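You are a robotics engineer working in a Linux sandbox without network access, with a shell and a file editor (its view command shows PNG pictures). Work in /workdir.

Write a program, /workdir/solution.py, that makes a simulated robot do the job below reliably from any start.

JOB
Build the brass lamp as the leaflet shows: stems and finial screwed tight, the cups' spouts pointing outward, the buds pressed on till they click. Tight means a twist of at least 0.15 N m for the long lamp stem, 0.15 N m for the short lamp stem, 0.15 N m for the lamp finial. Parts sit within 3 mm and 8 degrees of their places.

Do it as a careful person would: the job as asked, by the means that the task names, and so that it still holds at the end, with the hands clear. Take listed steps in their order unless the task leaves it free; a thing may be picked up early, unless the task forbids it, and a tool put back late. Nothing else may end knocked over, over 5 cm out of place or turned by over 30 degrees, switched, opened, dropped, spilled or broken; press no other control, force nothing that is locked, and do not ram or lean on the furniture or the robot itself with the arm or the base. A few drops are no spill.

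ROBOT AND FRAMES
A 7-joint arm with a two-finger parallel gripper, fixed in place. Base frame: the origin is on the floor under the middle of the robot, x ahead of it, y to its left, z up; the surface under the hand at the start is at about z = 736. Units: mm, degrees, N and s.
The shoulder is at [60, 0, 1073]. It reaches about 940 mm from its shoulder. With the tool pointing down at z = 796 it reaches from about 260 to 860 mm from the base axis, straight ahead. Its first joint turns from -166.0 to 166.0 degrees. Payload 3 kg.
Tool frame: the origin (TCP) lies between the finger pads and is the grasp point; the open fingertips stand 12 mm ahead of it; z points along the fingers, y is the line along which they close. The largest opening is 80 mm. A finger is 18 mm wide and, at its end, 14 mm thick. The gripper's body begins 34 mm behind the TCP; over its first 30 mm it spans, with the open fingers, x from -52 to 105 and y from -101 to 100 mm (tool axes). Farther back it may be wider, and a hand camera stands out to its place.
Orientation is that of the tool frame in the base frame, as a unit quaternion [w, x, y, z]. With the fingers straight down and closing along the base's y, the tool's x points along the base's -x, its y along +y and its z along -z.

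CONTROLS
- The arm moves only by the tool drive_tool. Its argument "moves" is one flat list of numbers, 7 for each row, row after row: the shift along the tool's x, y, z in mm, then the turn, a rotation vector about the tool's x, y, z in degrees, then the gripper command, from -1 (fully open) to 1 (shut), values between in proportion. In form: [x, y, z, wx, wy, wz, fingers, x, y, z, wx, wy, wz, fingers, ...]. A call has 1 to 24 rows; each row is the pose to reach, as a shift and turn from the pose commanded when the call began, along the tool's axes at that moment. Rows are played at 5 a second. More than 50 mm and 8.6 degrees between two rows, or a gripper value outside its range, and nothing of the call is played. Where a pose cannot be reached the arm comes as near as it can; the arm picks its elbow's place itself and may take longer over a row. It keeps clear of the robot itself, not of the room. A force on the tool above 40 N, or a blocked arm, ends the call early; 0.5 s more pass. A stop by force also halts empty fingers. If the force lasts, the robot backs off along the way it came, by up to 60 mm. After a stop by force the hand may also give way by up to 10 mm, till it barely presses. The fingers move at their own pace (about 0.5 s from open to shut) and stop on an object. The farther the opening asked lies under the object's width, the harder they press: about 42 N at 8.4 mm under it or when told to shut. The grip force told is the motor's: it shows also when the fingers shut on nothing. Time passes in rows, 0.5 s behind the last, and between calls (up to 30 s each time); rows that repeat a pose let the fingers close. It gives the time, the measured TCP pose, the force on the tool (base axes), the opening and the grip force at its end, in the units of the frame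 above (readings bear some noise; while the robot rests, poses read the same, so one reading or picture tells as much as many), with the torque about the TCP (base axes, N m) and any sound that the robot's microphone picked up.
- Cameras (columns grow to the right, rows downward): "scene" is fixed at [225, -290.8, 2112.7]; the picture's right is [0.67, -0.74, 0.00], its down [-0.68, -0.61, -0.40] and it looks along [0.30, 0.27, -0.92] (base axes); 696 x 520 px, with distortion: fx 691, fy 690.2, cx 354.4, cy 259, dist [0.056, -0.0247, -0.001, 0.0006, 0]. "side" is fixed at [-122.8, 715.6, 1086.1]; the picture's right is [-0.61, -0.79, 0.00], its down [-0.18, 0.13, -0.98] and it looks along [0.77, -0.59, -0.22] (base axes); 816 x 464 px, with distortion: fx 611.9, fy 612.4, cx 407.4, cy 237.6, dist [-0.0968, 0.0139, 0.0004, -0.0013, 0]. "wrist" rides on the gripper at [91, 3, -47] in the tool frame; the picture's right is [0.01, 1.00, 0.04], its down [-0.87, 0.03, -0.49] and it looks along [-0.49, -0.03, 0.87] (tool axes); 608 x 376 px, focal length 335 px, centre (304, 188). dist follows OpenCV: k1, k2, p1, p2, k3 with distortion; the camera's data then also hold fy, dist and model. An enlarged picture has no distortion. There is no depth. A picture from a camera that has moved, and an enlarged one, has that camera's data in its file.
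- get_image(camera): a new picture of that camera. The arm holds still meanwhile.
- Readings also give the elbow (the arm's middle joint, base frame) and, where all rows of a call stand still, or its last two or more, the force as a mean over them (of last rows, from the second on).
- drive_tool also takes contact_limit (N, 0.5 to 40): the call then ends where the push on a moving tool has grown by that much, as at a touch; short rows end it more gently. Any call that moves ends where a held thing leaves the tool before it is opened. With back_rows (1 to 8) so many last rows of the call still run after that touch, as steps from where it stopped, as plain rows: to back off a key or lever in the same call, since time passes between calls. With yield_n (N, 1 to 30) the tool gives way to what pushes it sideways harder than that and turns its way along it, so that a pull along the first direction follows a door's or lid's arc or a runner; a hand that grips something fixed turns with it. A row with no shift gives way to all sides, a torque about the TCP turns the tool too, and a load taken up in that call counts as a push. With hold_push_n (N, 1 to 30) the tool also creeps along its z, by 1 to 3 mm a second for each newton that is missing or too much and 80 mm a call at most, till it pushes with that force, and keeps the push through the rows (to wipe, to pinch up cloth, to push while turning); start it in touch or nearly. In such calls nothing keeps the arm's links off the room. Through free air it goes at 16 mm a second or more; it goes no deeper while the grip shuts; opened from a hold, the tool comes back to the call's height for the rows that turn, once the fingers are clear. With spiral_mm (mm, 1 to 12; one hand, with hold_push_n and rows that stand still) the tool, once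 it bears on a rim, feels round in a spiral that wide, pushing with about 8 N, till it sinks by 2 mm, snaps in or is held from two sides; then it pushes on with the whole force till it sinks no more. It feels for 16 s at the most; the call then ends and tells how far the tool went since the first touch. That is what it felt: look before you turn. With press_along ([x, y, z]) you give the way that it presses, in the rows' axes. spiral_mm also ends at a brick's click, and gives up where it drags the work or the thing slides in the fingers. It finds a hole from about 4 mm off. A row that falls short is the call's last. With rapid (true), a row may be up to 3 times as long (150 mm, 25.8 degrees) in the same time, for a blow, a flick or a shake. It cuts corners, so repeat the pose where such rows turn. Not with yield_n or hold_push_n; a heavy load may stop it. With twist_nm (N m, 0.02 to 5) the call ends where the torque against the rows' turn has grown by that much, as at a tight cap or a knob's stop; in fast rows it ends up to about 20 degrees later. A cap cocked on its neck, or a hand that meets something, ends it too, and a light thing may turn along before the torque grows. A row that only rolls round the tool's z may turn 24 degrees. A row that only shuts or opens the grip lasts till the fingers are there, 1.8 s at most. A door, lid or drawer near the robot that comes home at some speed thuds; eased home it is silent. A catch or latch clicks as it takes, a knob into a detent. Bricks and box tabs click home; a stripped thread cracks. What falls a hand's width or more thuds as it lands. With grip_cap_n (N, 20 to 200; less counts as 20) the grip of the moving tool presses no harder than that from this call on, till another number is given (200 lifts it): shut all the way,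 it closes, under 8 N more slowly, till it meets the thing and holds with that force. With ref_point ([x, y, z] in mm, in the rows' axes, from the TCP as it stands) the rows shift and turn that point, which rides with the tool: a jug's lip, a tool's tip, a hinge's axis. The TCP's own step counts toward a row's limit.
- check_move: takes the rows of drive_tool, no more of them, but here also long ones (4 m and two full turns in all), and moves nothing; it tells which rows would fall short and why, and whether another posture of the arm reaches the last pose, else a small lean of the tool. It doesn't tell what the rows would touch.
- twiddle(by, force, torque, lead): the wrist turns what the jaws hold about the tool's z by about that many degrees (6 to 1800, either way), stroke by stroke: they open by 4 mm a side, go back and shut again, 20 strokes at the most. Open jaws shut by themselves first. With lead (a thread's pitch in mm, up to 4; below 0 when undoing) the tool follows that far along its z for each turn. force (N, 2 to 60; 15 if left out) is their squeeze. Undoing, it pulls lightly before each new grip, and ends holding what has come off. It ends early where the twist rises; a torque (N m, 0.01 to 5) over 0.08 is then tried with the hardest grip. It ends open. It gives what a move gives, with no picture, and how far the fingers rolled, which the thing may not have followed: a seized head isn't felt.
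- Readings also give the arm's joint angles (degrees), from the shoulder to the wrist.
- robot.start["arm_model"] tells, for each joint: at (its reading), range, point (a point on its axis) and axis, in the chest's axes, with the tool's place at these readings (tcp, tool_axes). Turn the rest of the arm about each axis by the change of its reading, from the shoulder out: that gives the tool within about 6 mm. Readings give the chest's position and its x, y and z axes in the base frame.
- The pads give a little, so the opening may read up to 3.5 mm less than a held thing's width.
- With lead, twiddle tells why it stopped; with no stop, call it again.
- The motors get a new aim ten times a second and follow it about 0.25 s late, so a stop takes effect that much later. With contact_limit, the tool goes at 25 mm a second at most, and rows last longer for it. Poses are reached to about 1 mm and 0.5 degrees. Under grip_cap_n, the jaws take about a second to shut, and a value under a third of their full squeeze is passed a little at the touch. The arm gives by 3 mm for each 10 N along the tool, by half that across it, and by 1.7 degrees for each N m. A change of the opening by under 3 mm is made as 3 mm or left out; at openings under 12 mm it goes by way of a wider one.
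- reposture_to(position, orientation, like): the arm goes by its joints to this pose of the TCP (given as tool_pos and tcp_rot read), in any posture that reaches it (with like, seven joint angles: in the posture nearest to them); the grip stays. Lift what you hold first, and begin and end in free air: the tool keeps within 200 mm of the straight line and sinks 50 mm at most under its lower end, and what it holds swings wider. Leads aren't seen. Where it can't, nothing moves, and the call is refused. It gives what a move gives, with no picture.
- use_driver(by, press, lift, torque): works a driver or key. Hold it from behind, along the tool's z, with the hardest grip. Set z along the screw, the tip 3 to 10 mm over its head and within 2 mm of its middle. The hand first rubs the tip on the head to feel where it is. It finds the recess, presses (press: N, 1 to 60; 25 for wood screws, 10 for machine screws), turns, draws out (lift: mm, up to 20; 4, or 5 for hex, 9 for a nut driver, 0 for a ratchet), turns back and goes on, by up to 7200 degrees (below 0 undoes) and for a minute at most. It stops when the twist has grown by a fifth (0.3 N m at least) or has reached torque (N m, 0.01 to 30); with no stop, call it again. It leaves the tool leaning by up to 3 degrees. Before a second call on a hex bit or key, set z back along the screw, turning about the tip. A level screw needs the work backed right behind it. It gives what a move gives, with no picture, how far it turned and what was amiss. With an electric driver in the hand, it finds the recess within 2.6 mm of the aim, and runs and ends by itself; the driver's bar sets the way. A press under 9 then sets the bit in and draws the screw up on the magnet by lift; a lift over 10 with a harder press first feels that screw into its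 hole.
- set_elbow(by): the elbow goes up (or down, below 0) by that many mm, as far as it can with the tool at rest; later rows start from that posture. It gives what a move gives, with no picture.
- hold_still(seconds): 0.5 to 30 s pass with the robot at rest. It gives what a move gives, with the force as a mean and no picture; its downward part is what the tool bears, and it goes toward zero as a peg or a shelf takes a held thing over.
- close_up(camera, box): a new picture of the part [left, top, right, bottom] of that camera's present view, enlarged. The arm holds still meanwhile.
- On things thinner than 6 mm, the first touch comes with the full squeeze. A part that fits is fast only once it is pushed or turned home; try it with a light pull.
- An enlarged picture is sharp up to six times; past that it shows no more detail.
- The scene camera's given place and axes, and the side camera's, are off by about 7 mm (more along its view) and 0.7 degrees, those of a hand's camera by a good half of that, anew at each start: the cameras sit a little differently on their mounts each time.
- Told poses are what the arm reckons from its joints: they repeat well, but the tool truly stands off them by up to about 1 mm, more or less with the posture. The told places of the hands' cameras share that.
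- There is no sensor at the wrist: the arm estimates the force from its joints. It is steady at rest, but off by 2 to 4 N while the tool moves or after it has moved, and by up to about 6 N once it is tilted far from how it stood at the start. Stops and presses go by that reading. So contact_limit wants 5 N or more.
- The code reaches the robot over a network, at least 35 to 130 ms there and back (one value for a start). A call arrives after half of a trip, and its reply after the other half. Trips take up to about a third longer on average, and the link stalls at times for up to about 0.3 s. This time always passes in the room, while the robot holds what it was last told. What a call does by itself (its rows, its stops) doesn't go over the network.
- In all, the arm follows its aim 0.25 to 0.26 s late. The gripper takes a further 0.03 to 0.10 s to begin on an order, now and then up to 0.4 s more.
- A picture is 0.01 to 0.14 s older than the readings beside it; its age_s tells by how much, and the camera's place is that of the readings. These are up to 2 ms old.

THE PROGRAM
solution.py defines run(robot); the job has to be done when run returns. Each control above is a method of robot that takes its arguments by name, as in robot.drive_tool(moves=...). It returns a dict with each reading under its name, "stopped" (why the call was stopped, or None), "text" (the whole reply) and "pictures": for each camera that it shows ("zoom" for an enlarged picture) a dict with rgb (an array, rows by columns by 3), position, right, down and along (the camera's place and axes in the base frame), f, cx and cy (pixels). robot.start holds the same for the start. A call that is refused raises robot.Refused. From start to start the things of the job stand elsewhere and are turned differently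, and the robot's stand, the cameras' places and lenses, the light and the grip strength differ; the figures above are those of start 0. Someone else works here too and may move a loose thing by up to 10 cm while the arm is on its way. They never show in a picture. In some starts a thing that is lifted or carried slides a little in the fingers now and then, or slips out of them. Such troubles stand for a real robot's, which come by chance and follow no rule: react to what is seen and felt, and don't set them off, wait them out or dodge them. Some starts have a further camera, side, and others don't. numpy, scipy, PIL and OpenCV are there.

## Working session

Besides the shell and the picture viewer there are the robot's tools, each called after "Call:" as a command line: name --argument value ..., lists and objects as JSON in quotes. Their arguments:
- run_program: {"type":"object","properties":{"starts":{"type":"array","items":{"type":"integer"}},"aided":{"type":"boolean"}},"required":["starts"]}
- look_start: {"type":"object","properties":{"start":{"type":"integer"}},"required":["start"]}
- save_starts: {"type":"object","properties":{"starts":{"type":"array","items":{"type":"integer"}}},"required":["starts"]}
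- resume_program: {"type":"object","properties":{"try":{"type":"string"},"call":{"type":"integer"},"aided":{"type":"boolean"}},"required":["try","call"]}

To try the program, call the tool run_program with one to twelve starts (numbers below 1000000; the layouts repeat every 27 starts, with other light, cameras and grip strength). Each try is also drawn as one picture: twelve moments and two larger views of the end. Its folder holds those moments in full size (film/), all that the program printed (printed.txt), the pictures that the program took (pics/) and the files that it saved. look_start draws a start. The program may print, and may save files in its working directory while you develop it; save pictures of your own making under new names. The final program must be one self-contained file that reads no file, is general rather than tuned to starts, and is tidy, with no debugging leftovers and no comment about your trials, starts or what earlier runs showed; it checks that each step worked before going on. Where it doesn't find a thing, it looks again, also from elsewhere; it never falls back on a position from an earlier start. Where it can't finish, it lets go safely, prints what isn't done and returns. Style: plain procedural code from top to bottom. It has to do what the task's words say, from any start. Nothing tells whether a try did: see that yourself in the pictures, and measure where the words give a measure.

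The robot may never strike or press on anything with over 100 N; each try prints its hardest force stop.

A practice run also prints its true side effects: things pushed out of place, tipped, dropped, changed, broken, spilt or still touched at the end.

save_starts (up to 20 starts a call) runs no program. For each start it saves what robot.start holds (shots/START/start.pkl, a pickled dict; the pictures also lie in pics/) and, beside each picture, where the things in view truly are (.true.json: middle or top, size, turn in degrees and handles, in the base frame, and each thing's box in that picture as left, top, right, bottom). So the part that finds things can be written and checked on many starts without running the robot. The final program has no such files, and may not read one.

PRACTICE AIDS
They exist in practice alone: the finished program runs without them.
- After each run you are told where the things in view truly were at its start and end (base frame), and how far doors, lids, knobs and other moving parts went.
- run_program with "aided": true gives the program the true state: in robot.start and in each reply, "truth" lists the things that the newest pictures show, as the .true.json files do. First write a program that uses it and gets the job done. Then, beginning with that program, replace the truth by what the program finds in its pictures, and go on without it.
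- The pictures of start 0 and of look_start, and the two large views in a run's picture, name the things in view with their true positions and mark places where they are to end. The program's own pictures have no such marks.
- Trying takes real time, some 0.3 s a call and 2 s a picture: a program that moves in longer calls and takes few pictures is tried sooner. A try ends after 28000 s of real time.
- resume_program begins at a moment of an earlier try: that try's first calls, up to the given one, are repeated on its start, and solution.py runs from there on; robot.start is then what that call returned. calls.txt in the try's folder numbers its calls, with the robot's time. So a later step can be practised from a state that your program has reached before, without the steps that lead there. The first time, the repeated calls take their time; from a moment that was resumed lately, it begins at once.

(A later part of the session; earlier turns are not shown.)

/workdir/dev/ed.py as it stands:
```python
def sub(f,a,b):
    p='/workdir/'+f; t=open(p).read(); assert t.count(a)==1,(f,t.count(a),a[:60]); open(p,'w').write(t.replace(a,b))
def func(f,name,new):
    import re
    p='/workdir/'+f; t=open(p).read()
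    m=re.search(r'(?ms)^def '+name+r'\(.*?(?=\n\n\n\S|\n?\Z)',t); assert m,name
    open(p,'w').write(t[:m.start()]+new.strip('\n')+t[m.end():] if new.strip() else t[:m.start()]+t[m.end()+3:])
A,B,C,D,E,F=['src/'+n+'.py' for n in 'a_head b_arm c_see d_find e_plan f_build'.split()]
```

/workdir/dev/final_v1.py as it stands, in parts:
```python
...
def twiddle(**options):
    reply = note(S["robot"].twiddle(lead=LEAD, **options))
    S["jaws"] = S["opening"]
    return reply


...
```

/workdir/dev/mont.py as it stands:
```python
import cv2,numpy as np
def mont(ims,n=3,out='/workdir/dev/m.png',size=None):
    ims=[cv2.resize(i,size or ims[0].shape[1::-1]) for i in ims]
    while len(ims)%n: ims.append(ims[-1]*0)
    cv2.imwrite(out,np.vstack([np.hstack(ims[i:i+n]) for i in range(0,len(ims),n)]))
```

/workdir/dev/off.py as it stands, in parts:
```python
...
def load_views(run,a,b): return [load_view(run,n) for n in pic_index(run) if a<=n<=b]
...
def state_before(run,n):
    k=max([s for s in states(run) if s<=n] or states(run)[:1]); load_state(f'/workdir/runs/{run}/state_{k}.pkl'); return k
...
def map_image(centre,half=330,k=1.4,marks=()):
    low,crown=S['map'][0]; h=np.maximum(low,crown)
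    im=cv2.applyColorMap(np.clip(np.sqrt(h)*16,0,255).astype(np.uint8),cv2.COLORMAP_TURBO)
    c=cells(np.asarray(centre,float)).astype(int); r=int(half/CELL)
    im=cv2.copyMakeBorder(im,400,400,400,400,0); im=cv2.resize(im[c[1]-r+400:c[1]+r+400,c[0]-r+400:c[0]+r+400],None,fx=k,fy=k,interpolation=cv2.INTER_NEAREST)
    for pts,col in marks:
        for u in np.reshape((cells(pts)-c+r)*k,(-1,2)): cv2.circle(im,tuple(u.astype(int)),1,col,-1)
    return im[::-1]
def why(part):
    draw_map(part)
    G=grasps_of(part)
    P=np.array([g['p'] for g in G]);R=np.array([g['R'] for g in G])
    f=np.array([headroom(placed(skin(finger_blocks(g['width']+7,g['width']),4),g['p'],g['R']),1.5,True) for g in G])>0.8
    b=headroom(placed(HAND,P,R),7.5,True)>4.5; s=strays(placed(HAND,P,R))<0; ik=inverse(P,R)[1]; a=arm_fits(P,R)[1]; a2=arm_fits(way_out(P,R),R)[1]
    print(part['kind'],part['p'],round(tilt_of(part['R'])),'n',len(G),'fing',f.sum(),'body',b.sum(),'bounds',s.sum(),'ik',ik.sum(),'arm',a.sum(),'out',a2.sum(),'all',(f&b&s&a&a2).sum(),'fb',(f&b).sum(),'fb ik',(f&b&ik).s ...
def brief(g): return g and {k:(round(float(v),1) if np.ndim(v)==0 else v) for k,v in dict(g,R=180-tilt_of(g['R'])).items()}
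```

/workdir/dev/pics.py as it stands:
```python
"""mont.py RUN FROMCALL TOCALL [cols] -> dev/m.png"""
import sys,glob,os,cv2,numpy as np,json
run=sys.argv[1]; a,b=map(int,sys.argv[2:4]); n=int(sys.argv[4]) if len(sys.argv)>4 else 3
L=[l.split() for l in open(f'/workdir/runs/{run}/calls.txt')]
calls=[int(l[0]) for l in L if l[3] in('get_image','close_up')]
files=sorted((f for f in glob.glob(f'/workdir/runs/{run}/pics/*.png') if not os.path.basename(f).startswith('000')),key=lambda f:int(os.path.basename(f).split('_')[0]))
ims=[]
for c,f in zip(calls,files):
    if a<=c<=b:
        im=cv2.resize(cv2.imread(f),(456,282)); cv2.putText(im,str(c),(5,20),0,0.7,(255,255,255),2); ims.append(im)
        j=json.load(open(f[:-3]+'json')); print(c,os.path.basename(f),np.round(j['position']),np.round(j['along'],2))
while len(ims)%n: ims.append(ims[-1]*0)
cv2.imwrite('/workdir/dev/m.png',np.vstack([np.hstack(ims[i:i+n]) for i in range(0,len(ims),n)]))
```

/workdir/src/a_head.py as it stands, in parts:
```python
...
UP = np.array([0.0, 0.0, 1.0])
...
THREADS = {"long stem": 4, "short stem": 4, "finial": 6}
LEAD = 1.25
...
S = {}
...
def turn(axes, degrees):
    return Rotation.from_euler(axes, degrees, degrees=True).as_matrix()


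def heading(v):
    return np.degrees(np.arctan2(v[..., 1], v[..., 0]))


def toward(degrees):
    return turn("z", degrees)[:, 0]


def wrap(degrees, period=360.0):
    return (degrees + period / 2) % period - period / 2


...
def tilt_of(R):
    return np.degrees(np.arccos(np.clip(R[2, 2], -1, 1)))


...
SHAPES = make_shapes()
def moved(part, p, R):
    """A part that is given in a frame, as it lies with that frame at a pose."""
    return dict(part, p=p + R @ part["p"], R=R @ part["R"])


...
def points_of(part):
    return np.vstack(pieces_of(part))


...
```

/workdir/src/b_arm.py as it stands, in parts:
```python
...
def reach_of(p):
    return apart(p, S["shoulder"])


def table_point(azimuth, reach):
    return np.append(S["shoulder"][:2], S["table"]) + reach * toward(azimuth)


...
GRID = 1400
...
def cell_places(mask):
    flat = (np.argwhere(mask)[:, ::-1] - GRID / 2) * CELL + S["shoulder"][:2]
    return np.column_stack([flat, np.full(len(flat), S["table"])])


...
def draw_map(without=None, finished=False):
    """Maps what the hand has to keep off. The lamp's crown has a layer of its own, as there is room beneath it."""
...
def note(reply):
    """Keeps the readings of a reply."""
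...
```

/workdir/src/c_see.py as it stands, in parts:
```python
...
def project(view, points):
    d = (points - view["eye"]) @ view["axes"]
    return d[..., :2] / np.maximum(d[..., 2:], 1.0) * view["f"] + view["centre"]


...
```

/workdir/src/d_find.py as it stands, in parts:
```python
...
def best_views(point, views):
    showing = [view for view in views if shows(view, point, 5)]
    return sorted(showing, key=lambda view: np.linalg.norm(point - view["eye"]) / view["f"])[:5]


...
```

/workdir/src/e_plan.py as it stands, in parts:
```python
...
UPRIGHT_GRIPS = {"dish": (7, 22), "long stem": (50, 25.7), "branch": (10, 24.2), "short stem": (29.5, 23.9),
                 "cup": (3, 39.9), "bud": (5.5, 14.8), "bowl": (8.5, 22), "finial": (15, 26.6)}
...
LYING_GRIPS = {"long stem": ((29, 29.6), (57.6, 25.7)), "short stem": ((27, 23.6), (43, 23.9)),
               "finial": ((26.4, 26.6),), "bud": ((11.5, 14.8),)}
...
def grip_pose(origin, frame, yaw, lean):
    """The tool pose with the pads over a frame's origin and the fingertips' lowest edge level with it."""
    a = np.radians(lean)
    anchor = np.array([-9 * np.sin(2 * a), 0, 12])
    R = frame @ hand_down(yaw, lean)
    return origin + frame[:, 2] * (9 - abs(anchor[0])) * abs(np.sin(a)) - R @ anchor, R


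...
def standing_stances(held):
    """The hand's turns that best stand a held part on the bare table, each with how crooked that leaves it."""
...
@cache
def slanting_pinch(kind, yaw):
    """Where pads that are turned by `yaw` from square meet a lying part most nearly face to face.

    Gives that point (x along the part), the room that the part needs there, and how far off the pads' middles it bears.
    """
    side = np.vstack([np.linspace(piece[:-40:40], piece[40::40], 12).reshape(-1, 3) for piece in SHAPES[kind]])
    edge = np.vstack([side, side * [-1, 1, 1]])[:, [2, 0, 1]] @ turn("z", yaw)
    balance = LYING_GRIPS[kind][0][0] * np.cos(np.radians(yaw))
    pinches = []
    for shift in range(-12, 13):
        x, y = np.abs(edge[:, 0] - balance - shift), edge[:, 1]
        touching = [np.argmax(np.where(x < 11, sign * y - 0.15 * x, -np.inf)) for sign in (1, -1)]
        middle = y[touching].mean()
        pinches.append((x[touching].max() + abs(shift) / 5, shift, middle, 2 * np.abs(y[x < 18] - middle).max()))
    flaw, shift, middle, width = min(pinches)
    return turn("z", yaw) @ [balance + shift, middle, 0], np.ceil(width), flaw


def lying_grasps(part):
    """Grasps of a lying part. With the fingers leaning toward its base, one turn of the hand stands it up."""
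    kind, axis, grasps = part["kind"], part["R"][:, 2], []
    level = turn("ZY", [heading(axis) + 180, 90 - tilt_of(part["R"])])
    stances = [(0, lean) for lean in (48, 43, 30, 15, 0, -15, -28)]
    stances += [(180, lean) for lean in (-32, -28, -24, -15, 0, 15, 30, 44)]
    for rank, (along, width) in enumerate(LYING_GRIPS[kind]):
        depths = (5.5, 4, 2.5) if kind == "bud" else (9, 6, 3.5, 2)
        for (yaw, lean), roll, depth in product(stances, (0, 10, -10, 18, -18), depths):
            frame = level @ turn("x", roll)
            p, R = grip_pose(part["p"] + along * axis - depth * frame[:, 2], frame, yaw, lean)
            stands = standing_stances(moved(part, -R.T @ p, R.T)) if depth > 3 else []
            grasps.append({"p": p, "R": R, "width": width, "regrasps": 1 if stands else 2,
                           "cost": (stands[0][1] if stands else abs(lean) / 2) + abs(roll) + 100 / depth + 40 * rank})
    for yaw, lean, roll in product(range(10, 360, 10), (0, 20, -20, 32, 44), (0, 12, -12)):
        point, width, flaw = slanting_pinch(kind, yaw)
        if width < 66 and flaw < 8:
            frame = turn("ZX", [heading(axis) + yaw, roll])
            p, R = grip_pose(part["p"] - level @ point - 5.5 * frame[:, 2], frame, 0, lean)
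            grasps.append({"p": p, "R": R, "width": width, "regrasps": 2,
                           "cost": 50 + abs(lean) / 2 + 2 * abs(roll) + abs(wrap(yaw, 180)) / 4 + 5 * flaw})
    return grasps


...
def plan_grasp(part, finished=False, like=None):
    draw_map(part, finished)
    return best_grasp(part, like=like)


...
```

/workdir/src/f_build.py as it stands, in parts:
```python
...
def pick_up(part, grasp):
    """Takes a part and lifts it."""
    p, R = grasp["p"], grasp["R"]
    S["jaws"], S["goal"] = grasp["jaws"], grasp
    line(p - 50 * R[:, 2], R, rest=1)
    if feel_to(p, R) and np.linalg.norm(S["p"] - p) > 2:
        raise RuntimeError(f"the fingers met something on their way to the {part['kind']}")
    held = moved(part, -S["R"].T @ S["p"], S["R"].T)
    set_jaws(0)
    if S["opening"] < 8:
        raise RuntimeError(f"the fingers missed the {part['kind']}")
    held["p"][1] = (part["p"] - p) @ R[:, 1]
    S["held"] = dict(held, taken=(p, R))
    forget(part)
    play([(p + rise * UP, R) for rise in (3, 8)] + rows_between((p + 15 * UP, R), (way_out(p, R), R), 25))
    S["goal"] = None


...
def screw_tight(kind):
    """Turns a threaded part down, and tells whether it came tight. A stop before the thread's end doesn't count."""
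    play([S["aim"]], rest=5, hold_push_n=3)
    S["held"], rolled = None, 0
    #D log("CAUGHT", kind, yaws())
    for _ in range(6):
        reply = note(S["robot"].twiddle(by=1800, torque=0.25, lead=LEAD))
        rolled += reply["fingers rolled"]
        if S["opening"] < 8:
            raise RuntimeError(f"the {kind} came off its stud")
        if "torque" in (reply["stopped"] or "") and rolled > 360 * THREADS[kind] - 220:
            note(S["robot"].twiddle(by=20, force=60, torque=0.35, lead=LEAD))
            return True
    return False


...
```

```bash
cd /workdir && for s in 192 225; do echo == $s; grep -B12 "MISHAP the cup left" runs/039_start$s/log.txt | sed -E 's/; the commanded pose is now the measured one//; s/ T=\[[^]]*\]//' | cut -c1-280; done; grep -A9 "^STOCK" runs/039_start192/log.txt | grep cup | tail -3; grep CHECKPOINT runs/039_start192/log.txt | tail -12 | head -3
```

```text
== 192
  #389 set_elbow by=300 -> t=795.8 p=[760.0,282.2,885.0] F=[-3.7,-2.2,0.0] op=59.9 gf=0.0 q=[29,50,-11,70,10,60,-21] out of reach,approached as far as the arm can=row 1
  #390 drive_tool n=1 to=[-0.3,-0.3,0.3,0.1,0.1,0.2,-0.5] -> t=796.6 p=[760.5,281.9,884.2] F=[-2.3,-2.0,-0.2] op=59.9 gf=0.2 q=[29,50,-11,70,10,60,-21]
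  #391 get_image camera=wrist -> 
  #392 drive_tool n=2 to=[-0.0,-60.0,-0.0,-0.0,-0.0,0.0,-0.5] -> t=797.6 p=[797.4,234.9,884.6] F=[-3.5,-1.3,-1.6] op=59.9 gf=0.0 q=[24,55,-11,60,10,64,-24]
  #393 get_image camera=wrist -> 
  #394 drive_tool n=3 to=[-0.3,-0.0,64.9,0.0,-0.1,-0.1,-0.5] -> t=798.9 p=[798.0,234.1,820.3] F=[-1.5,-2.6,0.8] op=59.9 gf=0.1 q=[25,61,-12,60,12,59,-25]
  #395 get_image camera=wrist -> 
PICK cup [797.84 235.11 744.99] tilt 0 score 0.95 {'p': array([797.84, 235.11, 759.99]), 'width': 39.9, 'regrasps': 1, 'cost': 60.085167395337564, 'jaws': 51.9} 8.537736562175269e-07
  #396 drive_tool n=2 to=[-0.1,0.3,9.9,0.0,-0.0,-1.1,-0.3] -> t=800.5 p=[798.0,234.4,810.3] F=[-1.5,-2.9,0.8] op=51.8 gf=0.0 q=[24,62,-12,60,12,58,-26]
  #397 drive_tool contact_limit=7 n=11 to=[-0.1,0.2,50.1,0.1,-0.0,-0.1,-0.3] -> t=803.2 p=[797.6,234.7,759.5] F=[-2.6,-2.5,0.6] op=51.8 gf=0.0 q=[24,68,-11,56,12,56,-26]
  #398 drive_tool n=2 to=[0.0,0.0,0.0,0.0,0.0,0.0,1.0] -> t=804.4 p=[797.5,234.8,759.5] F=[-1.2,-3.0,1.7] mF=[-1.71,-3.11,1.54] op=37.0 gf=38.5 q=[24,68,-11,56,12,56,-26]
  #399 drive_tool n=7 to=[-0.1,0.2,-125.2,0.1,-0.0,-0.1,1.0] -> stopped=stopped in row 6: the held thing left the tool t=806.1 p=[797.4,235.1,853.0] F=[-2.0,-2.9,-1.8] op=0.0 gf=29.4 q=[24,57,-11,61,11,61,-26]
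MISHAP the cup left the fingers ['pick_up', 'play']
== 225
  #469 drive_tool n=9 to=[127.5,124.2,125.0,-10.6,18.9,12.0,1.0] -> t=917.2 p=[522.0,10.2,821.3] F=[-0.6,0.2,0.8] mF=[-1.23,0.16,0.46] op=12.5 gf=21.1 q=[19,39,-14,104,-3,87,-14]
  #470 set_elbow by=300 -> t=918.1 p=[522.3,10.2,821.3] F=[-0.6,0.3,0.9] op=12.5 gf=20.7 q=[19,39,-14,104,-3,87,-14] out of reach,approached as far as the arm can=row 1
  #471 drive_tool n=1 to=[0.3,0.3,0.4,-0.1,-0.2,-0.0,1.0] -> t=919.0 p=[521.5,10.9,821.4] F=[-0.6,-0.2,1.0] op=12.5 gf=20.1 q=[19,38,-14,104,-3,86,-14]
  #472 close_up camera=wrist box=[148,191,447,376] -> 
HOLD cup [-0.01 -8.68 -9.  ] [-0. -0.  0.] 0.00 -> 0.00 
HOLD cup [  1.1   -7.32 -11.67] [  2.62 -10.69  26.53] 0.00 -> 0.00 
HOLD cup [-2.56 -5.66 -9.53] [ 10.86 -32.28  30.14] 0.00 -> 0.00 
  #473 drive_tool n=3 to=[19.4,45.0,-15.7,0.0,0.0,0.0,1.0] -> t=920.4 p=[506.0,51.8,846.9] F=[-0.4,-0.3,1.0] op=12.5 gf=21.1 q=[22,34,-13,107,-1,89,-11]
  #474 close_up camera=wrist box=[148,191,447,376] -> 
  #475 drive_tool n=4 to=[-0.2,-89.8,-0.1,0.0,0.1,0.1,1.0] -> t=921.9 p=[536.9,-31.7,846.6] F=[-1.2,-0.3,0.6] op=12.5 gf=21.0 q=[16,37,-16,102,-6,89,-18]
  #476 close_up camera=wrist box=[148,191,447,376] -> 
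  #477 drive_tool n=3 to=[-19.6,44.9,15.8,0.0,0.1,0.1,1.0] -> stopped=stopped in row 3: the held thing left the tool t=923.2 p=[522.2,7.7,822.3] F=[-0.5,-1.0,1.5] op=0.0 gf=16.5 q=[18,38,-14,104,-4,87,-14] heard=thud
MISHAP the cup left the fingers ['set_down', 'check_hold', 'view_of_held', 'line', 'play']
   cup [768.49 262.02 764.98] r=755 tilt=162 0.93
   cup [768.67 262.24 764.58] r=755 tilt=163 0.94
   cup [768.96 262.06 764.58] r=756 tilt=162 0.93
CHECKPOINT 386 built 8 cpu 36
CHECKPOINT 433 built 8 cpu 40
CHECKPOINT 471 built 8 cpu 44
```

```bash
cd /workdir && grep -B9 "#469 " runs/039_start225/log.txt | sed -E 's/; the commanded pose is now the measured one//; s/ T=\[[^]]*\]//' | cut -c1-250; python3 dev/pics.py 039_start225 459 476 | cut -c1-30
```

```text
  #461 drive_tool n=2 to=[0.0,-60.0,0.0,0.0,0.0,0.0,-0.5] -> t=904.2 p=[735.5,12.8,860.6] F=[-0.4,2.0,1.0] op=60.1 gf=0.1 q=[13,57,-13,59,-5,90,-31]
  #462 get_image camera=wrist -> 
  #463 drive_tool n=3 to=[-8.0,-0.1,62.6,0.1,0.0,-0.0,-0.5] -> t=905.6 p=[714.4,-3.0,803.1] F=[0.0,0.3,0.8] op=60.1 gf=0.0 q=[13,57,-13,69,-5,81,-30]
  #464 get_image camera=wrist -> 
PICK cup [690.1  -16.67 735.45] tilt 29 score 0.91 {'p': array([688.84, -22.01, 751.67]), 'width': 41, 'regrasps': 1, 'cost': 192.3106067857939, 'jaws': 48} 31.99999999999997
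  #465 drive_tool n=2 to=[-0.3,-0.5,10.7,0.0,0.0,-0.0,-0.2] -> t=907.1 p=[710.6,-6.3,794.2] F=[0.4,-0.4,1.0] op=48.4 gf=0.1 q=[13,57,-12,71,-5,79,-30]
  #466 drive_tool contact_limit=7 n=11 to=[0.1,0.1,50.1,-0.0,-0.0,-0.0,-0.2] -> t=909.9 p=[688.7,-22.6,751.2] F=[-0.3,1.8,2.7] op=48.4 gf=0.2 q=[12,57,-12,78,-6,72,-29]
  #467 drive_tool n=2 to=[0.0,0.0,0.0,0.0,0.0,0.0,1.0] -> t=911.4 p=[688.7,-22.4,751.2] F=[0.2,2.6,1.2] mF=[0.01,2.21,1.92] op=12.5 gf=21.3 q=[12,57,-12,78,-6,72,-29]
  #468 drive_tool n=7 to=[7.9,0.2,-122.9,0.0,0.0,-0.0,1.0] -> t=913.4 p=[735.4,12.1,859.4] F=[-0.1,-0.9,0.2] op=12.5 gf=20.9 q=[12,57,-12,59,-6,90,-30]
  #469 drive_tool n=9 to=[127.5,124.2,125.0,-10.6,18.9,12.0,1.0] -> t=917.2 p=[522.0,10.2,821.3] F=[-0.6,0.2,0.8] mF=[-1.23,0.16,0.46] op=12.5 gf=21.1 q=[19,39,-14,104,-3,87,-14]
460 507_wrist.png [661.  26. 9
462 509_wrist.png [696. -23. 9
464 512_wrist.png [675. -38. 8
472 520_zoom.png [505.  -1. 92
474 522_zoom.png [489.  40. 95
476 524_zoom.png [520. -44. 95
```

View /workdir/dev/m.png

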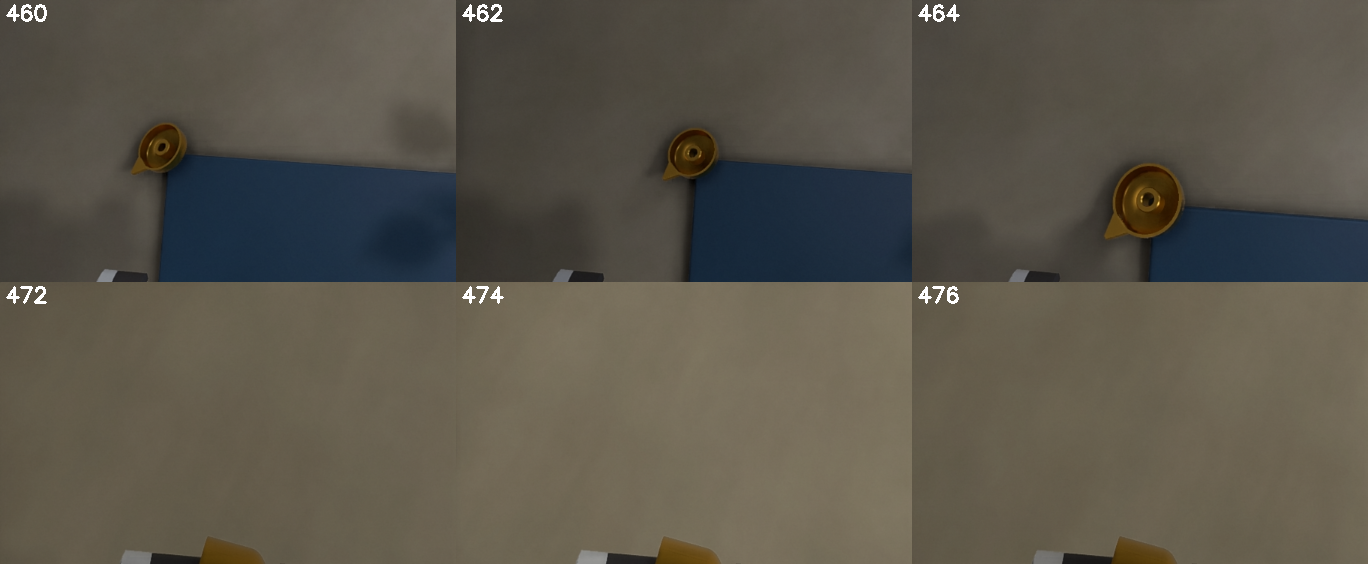

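```bash
cd /workdir && cat > dev/picks.py <<'E'
import re,glob,sys,collections,numpy as np
rows=[]
for f in sorted(glob.glob('/workdir/runs/0*_start*/log.txt')):
    run=f.split('/')[-2]
    if int(run[:3])<int(sys.argv[1]): continue
    L=open(f).read().split('\n')
    for i,l in enumerate(L):
        m=re.match(r"PICK (.*?) \[.*?\] tilt (\d+) .*'width': ([\d.]+), 'regrasps': (\d), 'cost': ([-\d.]+)",l)
        if not m: continue
        for k in range(i+1,min(i+7,len(L))):
            if L[k].startswith('PICK') or 'get_image' in L[k]: break
            if re.search(r'n=2 to=\[-?0.0,-?0.0,-?0.0,-?0.0,-?0.0,-?0.0,1.0\]',L[k]):
                op=float(re.search(r'op=([\d.]+)',L[k])[1]); gf=float(re.search(r'gf=([\d.]+)',L[k])[1])
                out=next((x[:40] for x in L[k:] if x.startswith(('MISHAP','CHECKPOINT'))),'')
                rows.append((m[1],int(m[2]),float(m[3]),int(m[4]),round(float(m[5])),op,gf,run,L[k].split()[0],out if out.startswith('M') else ''));break
G=collections.defaultdict(list)
for r in rows: G[(r[0],'up' if r[1]<6 else 'tilted',r[3]==2)].append(r[5]-r[2])
for k in sorted(G): print(k,len(G[k]),np.percentile(G[k],[0,5,50,95,100]).round(1))
print()
for r in rows:
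    if (abs(r[5]-r[2]+3)>3 and r[5]>8) or (r[0]=='cup' and r[1]>=6): print(*r)
E
python3 dev/picks.py 22
```

```text
('bowl', 'tilted', False) 8 [-1.3 -1.1 -0.7 -0.6 -0.6]
('bowl', 'up', False) 85 [-1.5 -1.4 -0.9 -0.4 -0.2]
('branch', 'up', False) 78 [-1.6 -1.5 -0.8 -0.4 -0.4]
('bud', 'tilted', False) 331 [-14.8  -1.5  -1.2  -1.   -0.9]
('bud', 'tilted', True) 204 [-22.   -4.9  -1.2  -0.9  -0.8]
('bud', 'up', False) 395 [-1.5 -1.3 -1.1 -0.9 -0.8]
('cup', 'tilted', False) 15 [-30.1 -30.   -2.9  -2.3  -1.6]
('cup', 'up', False) 436 [-39.9  -3.   -2.8  -1.3  -1.1]
('dish', 'tilted', False) 1 [-1. -1. -1. -1. -1.]
('dish', 'up', False) 91 [-22.  -22.   -0.6  -0.4  -0.2]
('finial', 'tilted', False) 75 [-26.6  -1.   -0.4  -0.2  -0.1]
('finial', 'tilted', True) 64 [-26.6 -15.4  -0.8  -0.2  -0.1]
('finial', 'up', False) 73 [-1.1 -1.  -0.5 -0.2  0. ]
('long stem', 'tilted', False) 82 [-1.  -0.8 -0.5  0.   3.2]
('long stem', 'tilted', True) 10 [-1.  -0.9 -0.7 -0.1 -0.1]
('long stem', 'up', False) 80 [-1.  -0.9 -0.5 -0.1  0. ]
('short stem', 'tilted', False) 38 [-1.4 -1.3 -0.6 -0.1 25.9]
('short stem', 'tilted', True) 17 [-32.2 -25.6  -0.7  -0.5  -0.4]
('short stem', 'up', False) 90 [-1.1 -0.9 -0.7 -0.3 -0.1]

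short stem 91 46.0 2 244 30.8 39.2 024_start134 #370 MISHAP the short stem left the fingers [
finial 89 56.0 2 251 40.6 38.9 024_start134 #966 
bud 90 22.0 2 226 13.8 25.6 024_start137 #816 
finial 89 39.0 2 327 26.7 32.5 024_start141 #221 
cup 15 39.9 1 124 36.7 35.0 024_start142 #260 
bud 90 22.0 2 226 13.7 31.6 026_start143 #137 
cup 29 41.0 1 159 10.9 40.9 026_start144 #469 
bud 90 22.0 2 226 13.8 31.2 026_start146 #723 
finial 88 56.0 2 304 40.8 29.9 026_start147 #131 
cup 13 39.9 1 71 37.3 31.7 026_start149 #495 
long stem 90 29.6 1 82 29.7 21.6 026_start151 #156 
bud 90 22.0 2 226 13.9 24.9 026_start153 #652 
finial 90 48.0 2 244 40.0 31.8 028_start156 #807 
finial 90 56.0 2 243 41.0 27.2 028_start160 #937 
short stem 90 23.6 1 196 49.5 43.1 028_start161 #252 
long stem 90 25.7 1 191 28.9 31.7 028_start167 #195 
cup 15 39.9 1 131 37.2 24.3 028_start169 #483 
cup 29 41.0 1 160 11.0 29.4 028_start171 #471 
finial 88 56.0 2 233 40.9 25.6 029_start157 #738 
short stem 90 55.0 2 312 22.8 42.9 029_start161 #205 
bud 90 22.0 2 226 13.7 35.7 029_start164 #746 
cup 29 41.0 1 160 12.5 29.4 029_start171 #391 
finial 90 43.0 2 218 27.4 24.9 032_start163 #662 
cup 14 39.9 1 131 37.2 24.0 032_start169 #408 MISHAP the cup left the fingers ['advanc
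cup 180 41.0 1 299 38.2 24.3 032_start169 #458 
cup 29 41.0 1 161 12.5 29.0 032_start171 #428 
finial 88 56.0 2 259 40.9 30.9 034_start174 #176 
cup 180 41.0 1 299 36.8 31.6 034_start174 #697 
finial 91 43.0 2 228 27.4 24.9 034_start175 #215 
cup 14 39.9 1 70 37.2 28.8 034_start176 #694 
bud 90 22.0 2 236 13.9 26.7 034_start178 #927 
cup 25 39.9 1 89 37.3 24.2 034_start181 #440 
finial 90 56.0 2 233 40.8 42.8 034_start183 #1021 
finial 90 56.0 2 233 40.9 23.4 034_start184 #178 
bud 90 22.0 2 245 13.6 34.3 039_start217 #534 
cup 15 39.9 1 103 38.3 44.4 039_start223 #456 
cup 29 41.0 1 192 12.5 21.3 039_start225 #467 MISHAP the cup left the fingers ['set_do
long stem 90 29.6 1 85 29.7 28.3 039_start227 #213 
bud 90 22.0 2 226 13.8 27.8 039_start227 #738 
cup 15 39.9 1 70 37.0 42.5 039_start230 #484 
```

```bash
cd /workdir/dev && cat > t27.py <<'E'
from off import *
import off
for run,n,tl in (('039_start225',458,29),('039_start192',471,162),('039_start223',450,15),('034_start181',435,25),('034_start174',692,180)):
    S.clear(); k=state_before(run,n); S['failed']=[]
    cup=min((p for p in S['parts'] if p['kind']=='cup'),key=lambda p:abs(tilt_of(p['R'])-tl))
    why(cup); t=time.time(); g=plan_grasp(cup)
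    print('  ',run,k,brief(g),g and ('closing line in cup',g['R'][:,1]@cup['R'],'roll',round(np.degrees(np.arcsin(g['R'][2,1]))),'centre in tool',(cup['p']+10.6*cup['R'][:,2]-g['p'])@g['R']),round(time.time()-t,1))
E
python3 t27.py; cp -r ../src /tmp/src_v4; python3 - <<'E'
from ed import *
func(E,'turning_grasps','''
def turning_grasps(cup):
    """Grasps across a cup that leans, stands on edge or lies upside down, for a turn of the hand to right it.

    The hand rolls to bring the pads square to the rim, as a cup that is pinched askew flips up between them.
    """
    centre, grasps = cup["p"] + 10.6 * cup["R"][:, 2], []
    for yaw, roll, depth in product(range(0, 360, 12), (0, 10, -10, 18, -18), (11, 8, 5, 2.5, 1.5, 0.5)):
        frame = turn("ZX", [yaw, roll])
        spoutward, _, askew = np.abs(frame[:, 1] @ cup["R"])
        if spoutward > 0.7 or askew > min(0.3, depth / 20):
            continue
        for lean in (0, 20, -20, 32, -32, -28, 43, 48):
            p, R = grip_pose(centre - depth * frame[:, 2], frame, 0, lean)
            stands = standing_stances(moved(cup, -R.T @ p, R.T))
            grasps.append({"p": p, "R": R, "width": 41, "regrasps": 1 if stands else 2,
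                           "cost": (2 * stands[0][1] if stands else 200) + 300 * askew + 100 / depth + abs(roll) / 2})
    return grasps
''')
E
echo; python3 t27.py
```

```text
cup [689.71 -16.05 736.21] 29 n 412 fing 16 body 201 bounds 169 ik 236 arm 86 out 77 all 3 fb 13 fb ik 5
   039_start225 455 {'p': array([688.59, -21.4 , 752.45]), 'R': 32.0, 'width': 41.0, 'regrasps': 1.0, 'cost': 210.8, 'jaws': 53.0} ('closing line in cup', array([-0.67,  0.66, -0.35]), 'roll', 0, 'centre in tool', array([-4.11,  0.  ,  5.62])) 0.3
cup [768.93 262.02 764.57] 163 n 540 fing 0 body 193 bounds 535 ik 162 arm 124 out 83 all 0 fb 0 fb ik 0
   039_start192 471 None None 0.3
cup [ 549.82 -128.74  745.08] 21 n 492 fing 16 body 356 bounds 492 ik 332 arm 299 out 344 all 10 fb 10 fb ik 10
   039_start223 447 {'p': array([ 540.57, -128.67,  767.11]), 'R': 18.3, 'width': 39.9, 'regrasps': 1.0, 'cost': 168.4, 'jaws': 51.9} ('closing line in cup', array([-0.41,  0.91,  0.  ]), 'roll', 17, 'centre in tool', array([-5.78, -0.  , 12.  ])) 0.4
cup [680.78 -60.65 737.  ] 28 n 540 fing 195 body 401 bounds 525 ik 312 arm 230 out 174 all 48 fb 161 fb ik 101
   034_start181 423 {'p': array([672.98, -65.06, 752.51]), 'R': 10.5, 'width': 39.9, 'regrasps': 1.0, 'cost': 136.7, 'jaws': 51.9} ('closing line in cup', array([ 0.41, -0.91,  0.  ]), 'roll', 10, 'centre in tool', array([-4.3 ,  0.  ,  5.94])) 0.4
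cup [717.69 195.36 761.98] 180 n 924 fing 336 body 588 bounds 177 ik 444 arm 288 out 294 all 36 fb 336 fb ik 222
   034_start174 686 {'p': array([715.33, 197.08, 763.6 ]), 'R': 48.0, 'width': 41.0, 'regrasps': 1.0, 'cost': 345.4, 'jaws': 53.0} ('closing line in cup', array([-0.55,  0.83,  0.  ]), 'roll', 0, 'centre in tool', array([-7.12,  0.  , 10.35])) 0.6

cup [689.71 -16.05 736.21] 29 n 908 fing 64 body 547 bounds 296 ik 475 arm 146 out 105 all 7 fb 61 fb ik 31
   039_start225 455 {'p': array([688.09, -21.92, 752.4 ]), 'R': 10.0, 'width': 41.0, 'regrasps': 1.0, 'cost': 220.1, 'jaws': 53.0} ('closing line in cup', array([-0.66, -0.72,  0.21]), 'roll', -10, 'centre in tool', array([ 0., -0.,  7.])) 0.6
cup [768.93 262.02 764.57] 163 n 1724 fing 0 body 860 bounds 1551 ik 573 arm 321 out 160 all 0 fb 0 fb ik 0
   039_start192 471 None None 1.0
cup [ 549.82 -128.74  745.08] 21 n 1388 fing 176 body 902 bounds 1388 ik 886 arm 803 out 947 all 98 fb 135 fb ik 109
   039_start223 447 {'p': array([ 544.05, -129.68,  764.2 ]), 'R': 22.3, 'width': 41.0, 'regrasps': 1.0, 'cost': 160.8, 'jaws': 53.0} ('closing line in cup', array([-0.57,  0.81, -0.07]), 'roll', 10, 'centre in tool', array([-4.45,  0.  ,  8.33])) 1.0
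cup [680.78 -60.65 737.  ] 28 n 1324 fing 581 body 1033 bounds 1236 ik 758 arm 494 out 330 all 116 fb 528 fb ik 319
   034_start181 423 {'p': array([676.81, -64.4 , 753.27]), 'R': 10.0, 'width': 41.0, 'regrasps': 1.0, 'cost': 136.1, 'jaws': 53.0} ('closing line in cup', array([ 0.4 , -0.91,  0.  ]), 'roll', 10, 'centre in tool', array([0., 0., 7.])) 1.0
cup [717.69 195.36 761.98] 180 n 1596 fing 336 body 980 bounds 319 ik 869 arm 542 out 543 all 36 fb 336 fb ik 222
   034_start174 686 {'p': array([715.33, 197.08, 763.6 ]), 'R': 48.0, 'width': 41.0, 'regrasps': 1.0, 'cost': 345.4, 'jaws': 53.0} ('closing line in cup', array([-0.55,  0.83,  0.  ]), 'roll', 0, 'centre in tool', array([-7.12,  0.  , 10.35])) 1.0
```

```bash
cd /workdir/dev && cat > t28.py <<'E'
from off import *
run='039_start192'; k=state_before(run,471); S['failed']=[]
cup=[p for p in S['parts'] if p['kind']=='cup'][0]; print(S['table'],cup['R'],cup['p']+10.6*cup['R'][:,2])
draw_map(cup); im=map_image(cup['p'],60,5,[(points_of(cup),(255,255,255))])
vs=best_views(cup['p'],load_views(run,400,470))
ims=[im]
for v in vs[:2]:
    x,y=project(v,cup['p']).astype(int); c=cv2.getRectSubPix(v['rgb'][...,::-1].copy(),(130,130),(float(x),float(y))); ims.append(cv2.resize(c,(400,400),interpolation=cv2.INTER_CUBIC))
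cv2.imwrite('m.png',np.hstack(ims))
E
python3 t28.py
```

```text
745.4 [[ 0.42  0.88 -0.23]
 [ 0.9  -0.39  0.18]
 [ 0.07 -0.29 -0.95]] [766.45 263.97 754.45]
```

View /workdir/dev/m.png

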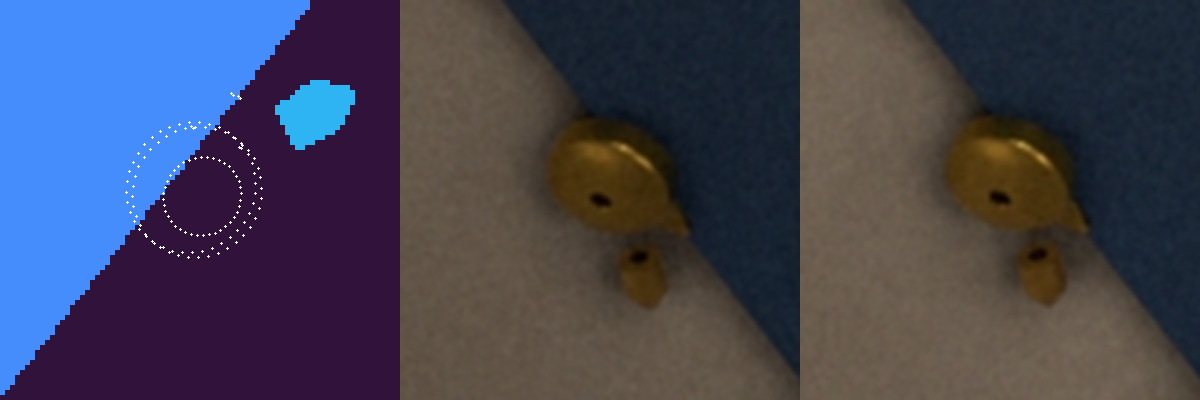

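```bash
cd /workdir/dev && python3 - <<'E'
from ed import *
func(E,'turning_grasps','''
def turning_grasps(cup):
    """Grasps across a cup that leans, stands on edge or lies upside down, for a turn of the hand to right it.

    The hand rolls to bring the pads square to the rim, as a cup that is pinched askew flips up between them.
    """
    centre, grasps = cup["p"] + 10.6 * cup["R"][:, 2], []
    for yaw, roll, depth in product(range(0, 360, 12), range(-18, 19, 6), (11, 8, 5, 2.5, 1.5, 0.5)):
        frame = turn("ZX", [yaw, roll])
        spoutward, _, askew = np.abs(frame[:, 1] @ cup["R"])
        if spoutward > 0.7 or askew > min(0.4, (depth + 2) / 20):
            continue
        for lean in (0, 20, -20, 32, -32, -28, 43, 48):
            p, R = grip_pose(centre - depth * frame[:, 2], frame, 0, lean)
            stands = standing_stances(moved(cup, -R.T @ p, R.T)) if askew < 0.25 else []
            grasps.append({"p": p, "R": R, "width": 41, "regrasps": 1 if stands else 2,
                           "cost": (2 * stands[0][1] if stands else 200) + 300 * askew + 100 / depth + abs(roll) / 2})
    return grasps
''')
E
python3 t27.py | grep start | cut -c1-260
cat > t29.py <<'E'
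"""random rests at a mat's edge"""
from s218 import *
from multiprocessing import Pool
S['table']=748.0; S['pegs'][:]=0; S['parts']=[]; S['beyond'][:]=-100; S['lamp']=None
COM={'cup':(1.5,7),'bud':(0,9.5),'finial':(0,22),'short stem':(0,26),'long stem':(0,33),'dish':(0,5),'bowl':(0,6)}
def dense(kind):
    out=[]
    for pc in SHAPES[kind]:
        n=next((c for c in (64,40) if len(pc)%c==0),0)
        if n and len(pc)>n: out.append(np.linspace(pc[:-n],pc[n:],10).reshape(-1,3))
        else:
            i,j=np.random.default_rng(0).integers(len(pc),size=(2,60)); out+= [pc,np.linspace(pc[i],pc[j],8).reshape(-1,3)]
    return np.vstack(out)-[COM[kind][0],0,COM[kind][1]]
ALL=cell_places(np.ones((GRID,GRID),bool)).reshape(GRID,GRID,3)
def scene(a):
    kind,tilt,seed=a; rng=np.random.default_rng(seed)
    e=table_point(rng.uniform(-20,20),rng.uniform(450,830)); n=toward(rng.uniform(0,360))
    S['floor']=(((ALL-e)@n<0)*8).astype(np.uint8)
    pts=dense(kind); s=rng.uniform(0,np.abs(pts).max()+4); R=turn('ZYZ',[rng.uniform(0,360),tilt,180])
    def h(R):
        q=pts@R.T; return (np.where(q@n+s<0,8,0)-q[:,2]).max()
    for step in (3,1,.3):
        for _ in range(25):
            c=[Rotation.from_rotvec(step*toward(x),degrees=True).as_matrix()@R for x in range(0,360,15)]; b=min(c,key=h)
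            if h(b)>h(R)-.01*step: break
            R=b
    part={'kind':kind,'R':R,'p':e+s*n+h(R)*UP-R@[COM[kind][0],0,COM[kind][1]]}
    S['parts']=[part]; return part,s,n
def one(a):
    part,s,n=scene(a); g=plan_grasp(part)
    return (a[2],round(s),round(tilt_of(part['R'])),round(reach_of(part['p'])),g['regrasps'] if g else None)
if __name__=='__main__':
  with Pool(2) as pool:
    for kind,tilt in (('cup',0),('cup',180),('bud',90),('bud',122),('finial',91.2),('short stem',92.6),('long stem',90)):
        t=time.time(); r=pool.map(one,[(kind,tilt,k) for k in range(50)])
        print(kind,tilt,[sum(x[-1]==v for x in r) for v in (0,1,2,None)],[x[:-1] for x in r if x[-1] is None],round(time.time()-t),flush=True)
E
OMP_NUM_THREADS=1 python3 t29.py
```

```text
   039_start225 455 {'p': array([687.91, -22.08, 752.35]), 'R': 12.0, 'width': 41.0, 'regrasps': 1.0, 'cost': 210.2, 'jaws': 53.0} ('closing line in cup', array([ 0.66,  0.73, -0.18]), 'roll', 12, 'centre in tool', array([0., 0., 7.])) 1.1
   039_start192 471 {'p': array([767.89, 263.09, 767.69]), 'R': 28.6, 'width': 41.0, 'regrasps': 1.0, 'cost': 418.1, 'jaws': 53.0} ('closing line in cup', array([ 0.66, -0.74,  0.16]), 'roll', 6, 'centre in tool', array([ 7.1 ,  0.  , 11.31])) 1.9
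   039_start223 447 {'p': array([ 543.56, -130.36,  766.59]), 'R': 23.2, 'width': 41.0, 'regrasps': 1.0, 'cost': 168.2, 'jaws': 53.0} ('closing line in cup', array([-0.57,  0.82, -0.04]), 'roll', 12, 'centre in tool', array([-5.31, -0.  , 10.68])) 1.4
   034_start181 423 {'p': array([672.98, -65.06, 752.51]), 'R': 10.5, 'width': 39.9, 'regrasps': 1.0, 'cost': 136.7, 'jaws': 51.9} ('closing line in cup', array([ 0.41, -0.91,  0.  ]), 'roll', 10, 'centre in tool', array([-4.3 ,  0.  ,  5.94])) 1.5
   034_start174 686 {'p': array([715.33, 197.08, 763.6 ]), 'R': 48.0, 'width': 41.0, 'regrasps': 1.0, 'cost': 345.4, 'jaws': 53.0} ('closing line in cup', array([-0.55,  0.83,  0.  ]), 'roll', 0, 'centre in tool', array([-7.12,  0.  , 10.35])) 2.4
cup 0 [0, 50, 0, 0] [] 31
cup 180 [0, 34, 5, 11] [(1, 32, 180, 832), (3, 19, 175, 550), (26, 24, 180, 560), (30, 20, 180, 627), (34, 22, 180, 777), (37, 23, 180, 724), (38, 21, 180, 540), (42, 23, 180, 627), (44, 32, 180, 517), (45, 27, 180, 654), (49, 21, 180, 659)] 66
bud 90 [0, 16, 30, 4] [(3, 9, 87, 539), (20, 8, 87, 639), (30, 9, 87, 616), (49, 10, 87, 672)] 10
bud 122 [0, 0, 46, 4] [(3, 9, 123, 540), (20, 8, 123, 637), (30, 9, 123, 617), (49, 10, 123, 671)] 14
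finial 91.2 [0, 40, 10, 0] [] 7
short stem 92.6 [0, 43, 7, 0] [] 9
long stem 90 [0, 44, 6, 0] [] 9
```

```bash
cd /workdir/dev && cat > t30.py <<'E'
from t29 import *
print([(y,slanting_pinch('bud',y)[0][:2].round(1).tolist(),int(slanting_pinch('bud',y)[1]),round(float(slanting_pinch('bud',y)[2]),1)) for y in list(range(10,180,10))+[270]])
for seed in (3,20,30,49):
    part,s,n=scene(('bud',90,seed)); print(seed,round(s,1),'axis from the normal',round(wrap(heading(part['R'][:,2])-heading(n))),end=' '); why(part)
E
python3 t30.py
```

```text
[(10, [11.5, -0.0], 18, 0.9), (20, [6.3, -0.4], 18, 4.7), (30, [6.9, -0.0], 19, 3.4), (40, [6.5, -0.3], 22, 1.3), (50, [10.4, 2.2], 22, 3.8), (60, [10.3, 1.9], 23, 2.3), (70, [10.6, 2.5], 23, 1.0), (80, [10.5, 2.2], 23, 3.1), (90, [10.6, 4.0], 22, 3.5), (100, [10.5, -2.2], 23, 3.1), (110, [10.6, -2.5], 23, 1.0), (120, [10.3, -1.9], 23, 2.3), (130, [10.4, -2.2], 22, 3.8), (140, [6.5, 0.3], 22, 1.3), (150, [6.9, 0.0], 19, 3.4), (160, [6.3, 0.4], 18, 4.7), (170, [11.5, 0.0], 18, 0.9), (270, [10.6, 4.0], 22, 3.5)]
3 9.1 axis from the normal 105 bud [ 572.46 -167.94  754.74] 87 n 750 fing 0 body 544 bounds 750 ik 575 arm 575 out 592 all 0 fb 0 fb ik 0
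20 8.2 axis from the normal 103 bud [691.65 -95.1  754.75] 87 n 750 fing 0 body 542 bounds 750 ik 617 arm 617 out 583 all 0 fb 0 fb ik 0
30 9.2 axis from the normal -111 bud [668.37 -98.08 754.74] 87 n 750 fing 0 body 546 bounds 750 ik 663 arm 663 out 621 all 0 fb 0 fb ik 0
49 9.7 axis from the normal 95 bud [729.95 -50.59 754.74] 87 n 750 fing 0 body 541 bounds 750 ik 576 arm 576 out 539 all 0 fb 0 fb ik 0
```

```bash
cd /workdir/dev && python3 - <<'E'
from ed import *
func(E,'turning_grasps','''
def turning_grasps(cup):
    """Grasps across a cup that leans, stands on edge or lies upside down, for a turn of the hand to right it.

    The hand rolls to bring the pads square to the rim, as a cup that is pinched askew flips up between them.
    Upside down, the spout lies low enough for the shallowest grasp to pass over it.
    """
    centre, tilt, grasps = cup["p"] + 10.6 * cup["R"][:, 2], tilt_of(cup["R"]), []
    rolls = [roll for roll in range(-18, 19, 6) if abs(roll) < abs(wrap(tilt, 180)) + 3]
    for yaw, roll, depth in product(range(0, 360, 12), rolls, (11, 8, 5, 2.5, 1.5, 0.5, -0.5)):
        frame = turn("ZX", [yaw, roll])
        spoutward, _, askew = np.abs(frame[:, 1] @ cup["R"])
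        if askew > min(0.4, (depth + 2.5) / 20) or (spoutward > 0.7 and (depth > 0 or tilt < 150)):
            continue
        for lean in (0, 20, -20, 32, -32, -28, 43, 48):
            p, R = grip_pose(centre - depth * frame[:, 2], frame, 0, lean)
            stands = standing_stances(moved(cup, -R.T @ p, R.T)) if askew < 0.25 and depth > 2 else []
            grasps.append({"p": p, "R": R, "width": 41, "regrasps": 1 if stands else 2,
                           "cost": (2 * stands[0][1] if stands else 200 + abs(lean) / 2)
                           + 300 * askew + 120 / (depth + 1) + abs(roll) / 2})
    return grasps
''')
t=open('/workdir/'+E).read()
a=t.index('@cache\ndef slanting_pinch'); b=t.index('def lying_grasps')
t=t[:a]+'''@cache
def slanting_pinches(kind, yaw):
    """Where pads that are turned by `yaw` from square meet a lying part nearly face to face: best, and to either side.

    Gives each point (x along the part), the room that the part needs there, and how far off the pads' middles it bears.
    """
    side = np.vstack([np.linspace(piece[:-40:40], piece[40::40], 12).reshape(-1, 3) for piece in SHAPES[kind]])
    edge = np.vstack([side, side * [-1, 1, 1]])[:, [2, 0, 1]] @ turn("z", yaw)
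    balance = LYING_GRIPS[kind][0][0] * np.cos(np.radians(yaw))
    pinches = []
    for shift in range(-12, 13):
        x, y = np.abs(edge[:, 0] - balance - shift), edge[:, 1]
        touching = [np.argmax(np.where(x < 11, sign * y - 0.15 * x, -np.inf)) for sign in (1, -1)]
        middle = y[touching].mean()
        pinches.append((x[touching].max() + abs(shift) / 5, shift, middle, 2 * np.abs(y[x < 18] - middle).max()))
    fair = [pinch for pinch in pinches if pinch[0] < 6]
    return [(turn("z", yaw) @ [balance + shift, middle, 0], np.ceil(width), flaw)
            for flaw, shift, middle, width in {min(pinches), *fair[:1], *fair[-1:]} if flaw < 8 and width < 65]


'''+t[b:]
open('/workdir/'+E,'w').write(t)
sub(E,'''        point, width, flaw = slanting_pinch(kind, yaw)
        if width < 66 and flaw < 8:
            frame = turn("ZX", [heading(axis) + yaw, roll])
''','''        frame = turn("ZX", [heading(axis) + yaw, roll])
        for point, width, flaw in slanting_pinches(kind, yaw):
''')
sub(F,'''    if S["opening"] < 8:
        raise RuntimeError(f"the fingers missed the {part['kind']}")''','''    if S["opening"] < UPRIGHT_GRIPS[part["kind"]][1] - 6.5:
        raise RuntimeError(f"the fingers got no proper hold of the {part['kind']}")''')
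sub(F,'''        if "torque" in (reply["stopped"] or "") and rolled > 360 * THREADS[kind] - 220:
            note(S["robot"].twiddle(by=20, force=60, torque=0.35, lead=LEAD))
            return True
''','''        if "torque" in (reply["stopped"] or "") and rolled > 360 * THREADS[kind] - 220:
            reply = note(S["robot"].twiddle(by=20, force=60, torque=0.35, lead=LEAD))
            if "force" not in (reply["stopped"] or ""):
                return True
''')
E
grep -h "twiddle.* by=20" ../runs/0{2[5-9],3}*/log.txt | sed -E 's/.*-> (stopped=.{20})?.*fingers rolled=([-0-9.]+) strokes=([0-9]+)/\1 \2 \3/' | sort | uniq -c | sort -rn | head -12; python3 t27.py | grep start | cut -c1-260; OMP_NUM_THREADS=1 python3 t29.py
```

```text
    106 stopped=the twist at the wri 1.0 2
     35  20.0 1
     30 stopped=the twist at the wri 2.0 2
     12  20.0 2
      6 stopped=the twist at the wri 0.0 2
      2 stopped=the force on the too 0.0 0
   039_start225 455 {'p': array([687.91, -22.08, 752.35]), 'R': 12.0, 'width': 41.0, 'regrasps': 1.0, 'cost': 210.2, 'jaws': 53.0} ('closing line in cup', array([ 0.66,  0.73, -0.18]), 'roll', 12, 'centre in tool', array([0., 0., 7.])) 1.1
   039_start192 471 {'p': array([766.9 , 262.97, 764.89]), 'R': 6.0, 'width': 41.0, 'regrasps': 2.0, 'cost': 504.1, 'jaws': 53.0} ('closing line in cup', array([ 0.66, -0.74,  0.16]), 'roll', 6, 'centre in tool', array([ 0. ,  0. , 10.5])) 2.1
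   039_start223 447 {'p': array([ 543.56, -130.36,  766.59]), 'R': 23.2, 'width': 41.0, 'regrasps': 1.0, 'cost': 162.5, 'jaws': 53.0} ('closing line in cup', array([-0.57,  0.82, -0.04]), 'roll', 12, 'centre in tool', array([-5.31, -0.  , 10.68])) 1.1
   034_start181 423 {'p': array([672.98, -65.06, 752.51]), 'R': 10.5, 'width': 39.9, 'regrasps': 1.0, 'cost': 136.7, 'jaws': 51.9} ('closing line in cup', array([ 0.41, -0.91,  0.  ]), 'roll', 10, 'centre in tool', array([-4.3 ,  0.  ,  5.94])) 1.3
   034_start174 686 {'p': array([715.33, 197.08, 763.6 ]), 'R': 48.0, 'width': 41.0, 'regrasps': 1.0, 'cost': 339.7, 'jaws': 53.0} ('closing line in cup', array([-0.55,  0.83,  0.  ]), 'roll', 0, 'centre in tool', array([-7.12,  0.  , 10.35])) 0.6
cup 0 [0, 50, 0, 0] [] 23
cup 180 [0, 28, 22, 0] [] 40
bud 90 [0, 16, 34, 0] [] 18
bud 122 [0, 0, 50, 0] [] 29
finial 91.2 [0, 40, 10, 0] [] 9
short stem 92.6 [0, 43, 7, 0] [] 11
long stem 90 [0, 44, 6, 0] [] 11
```

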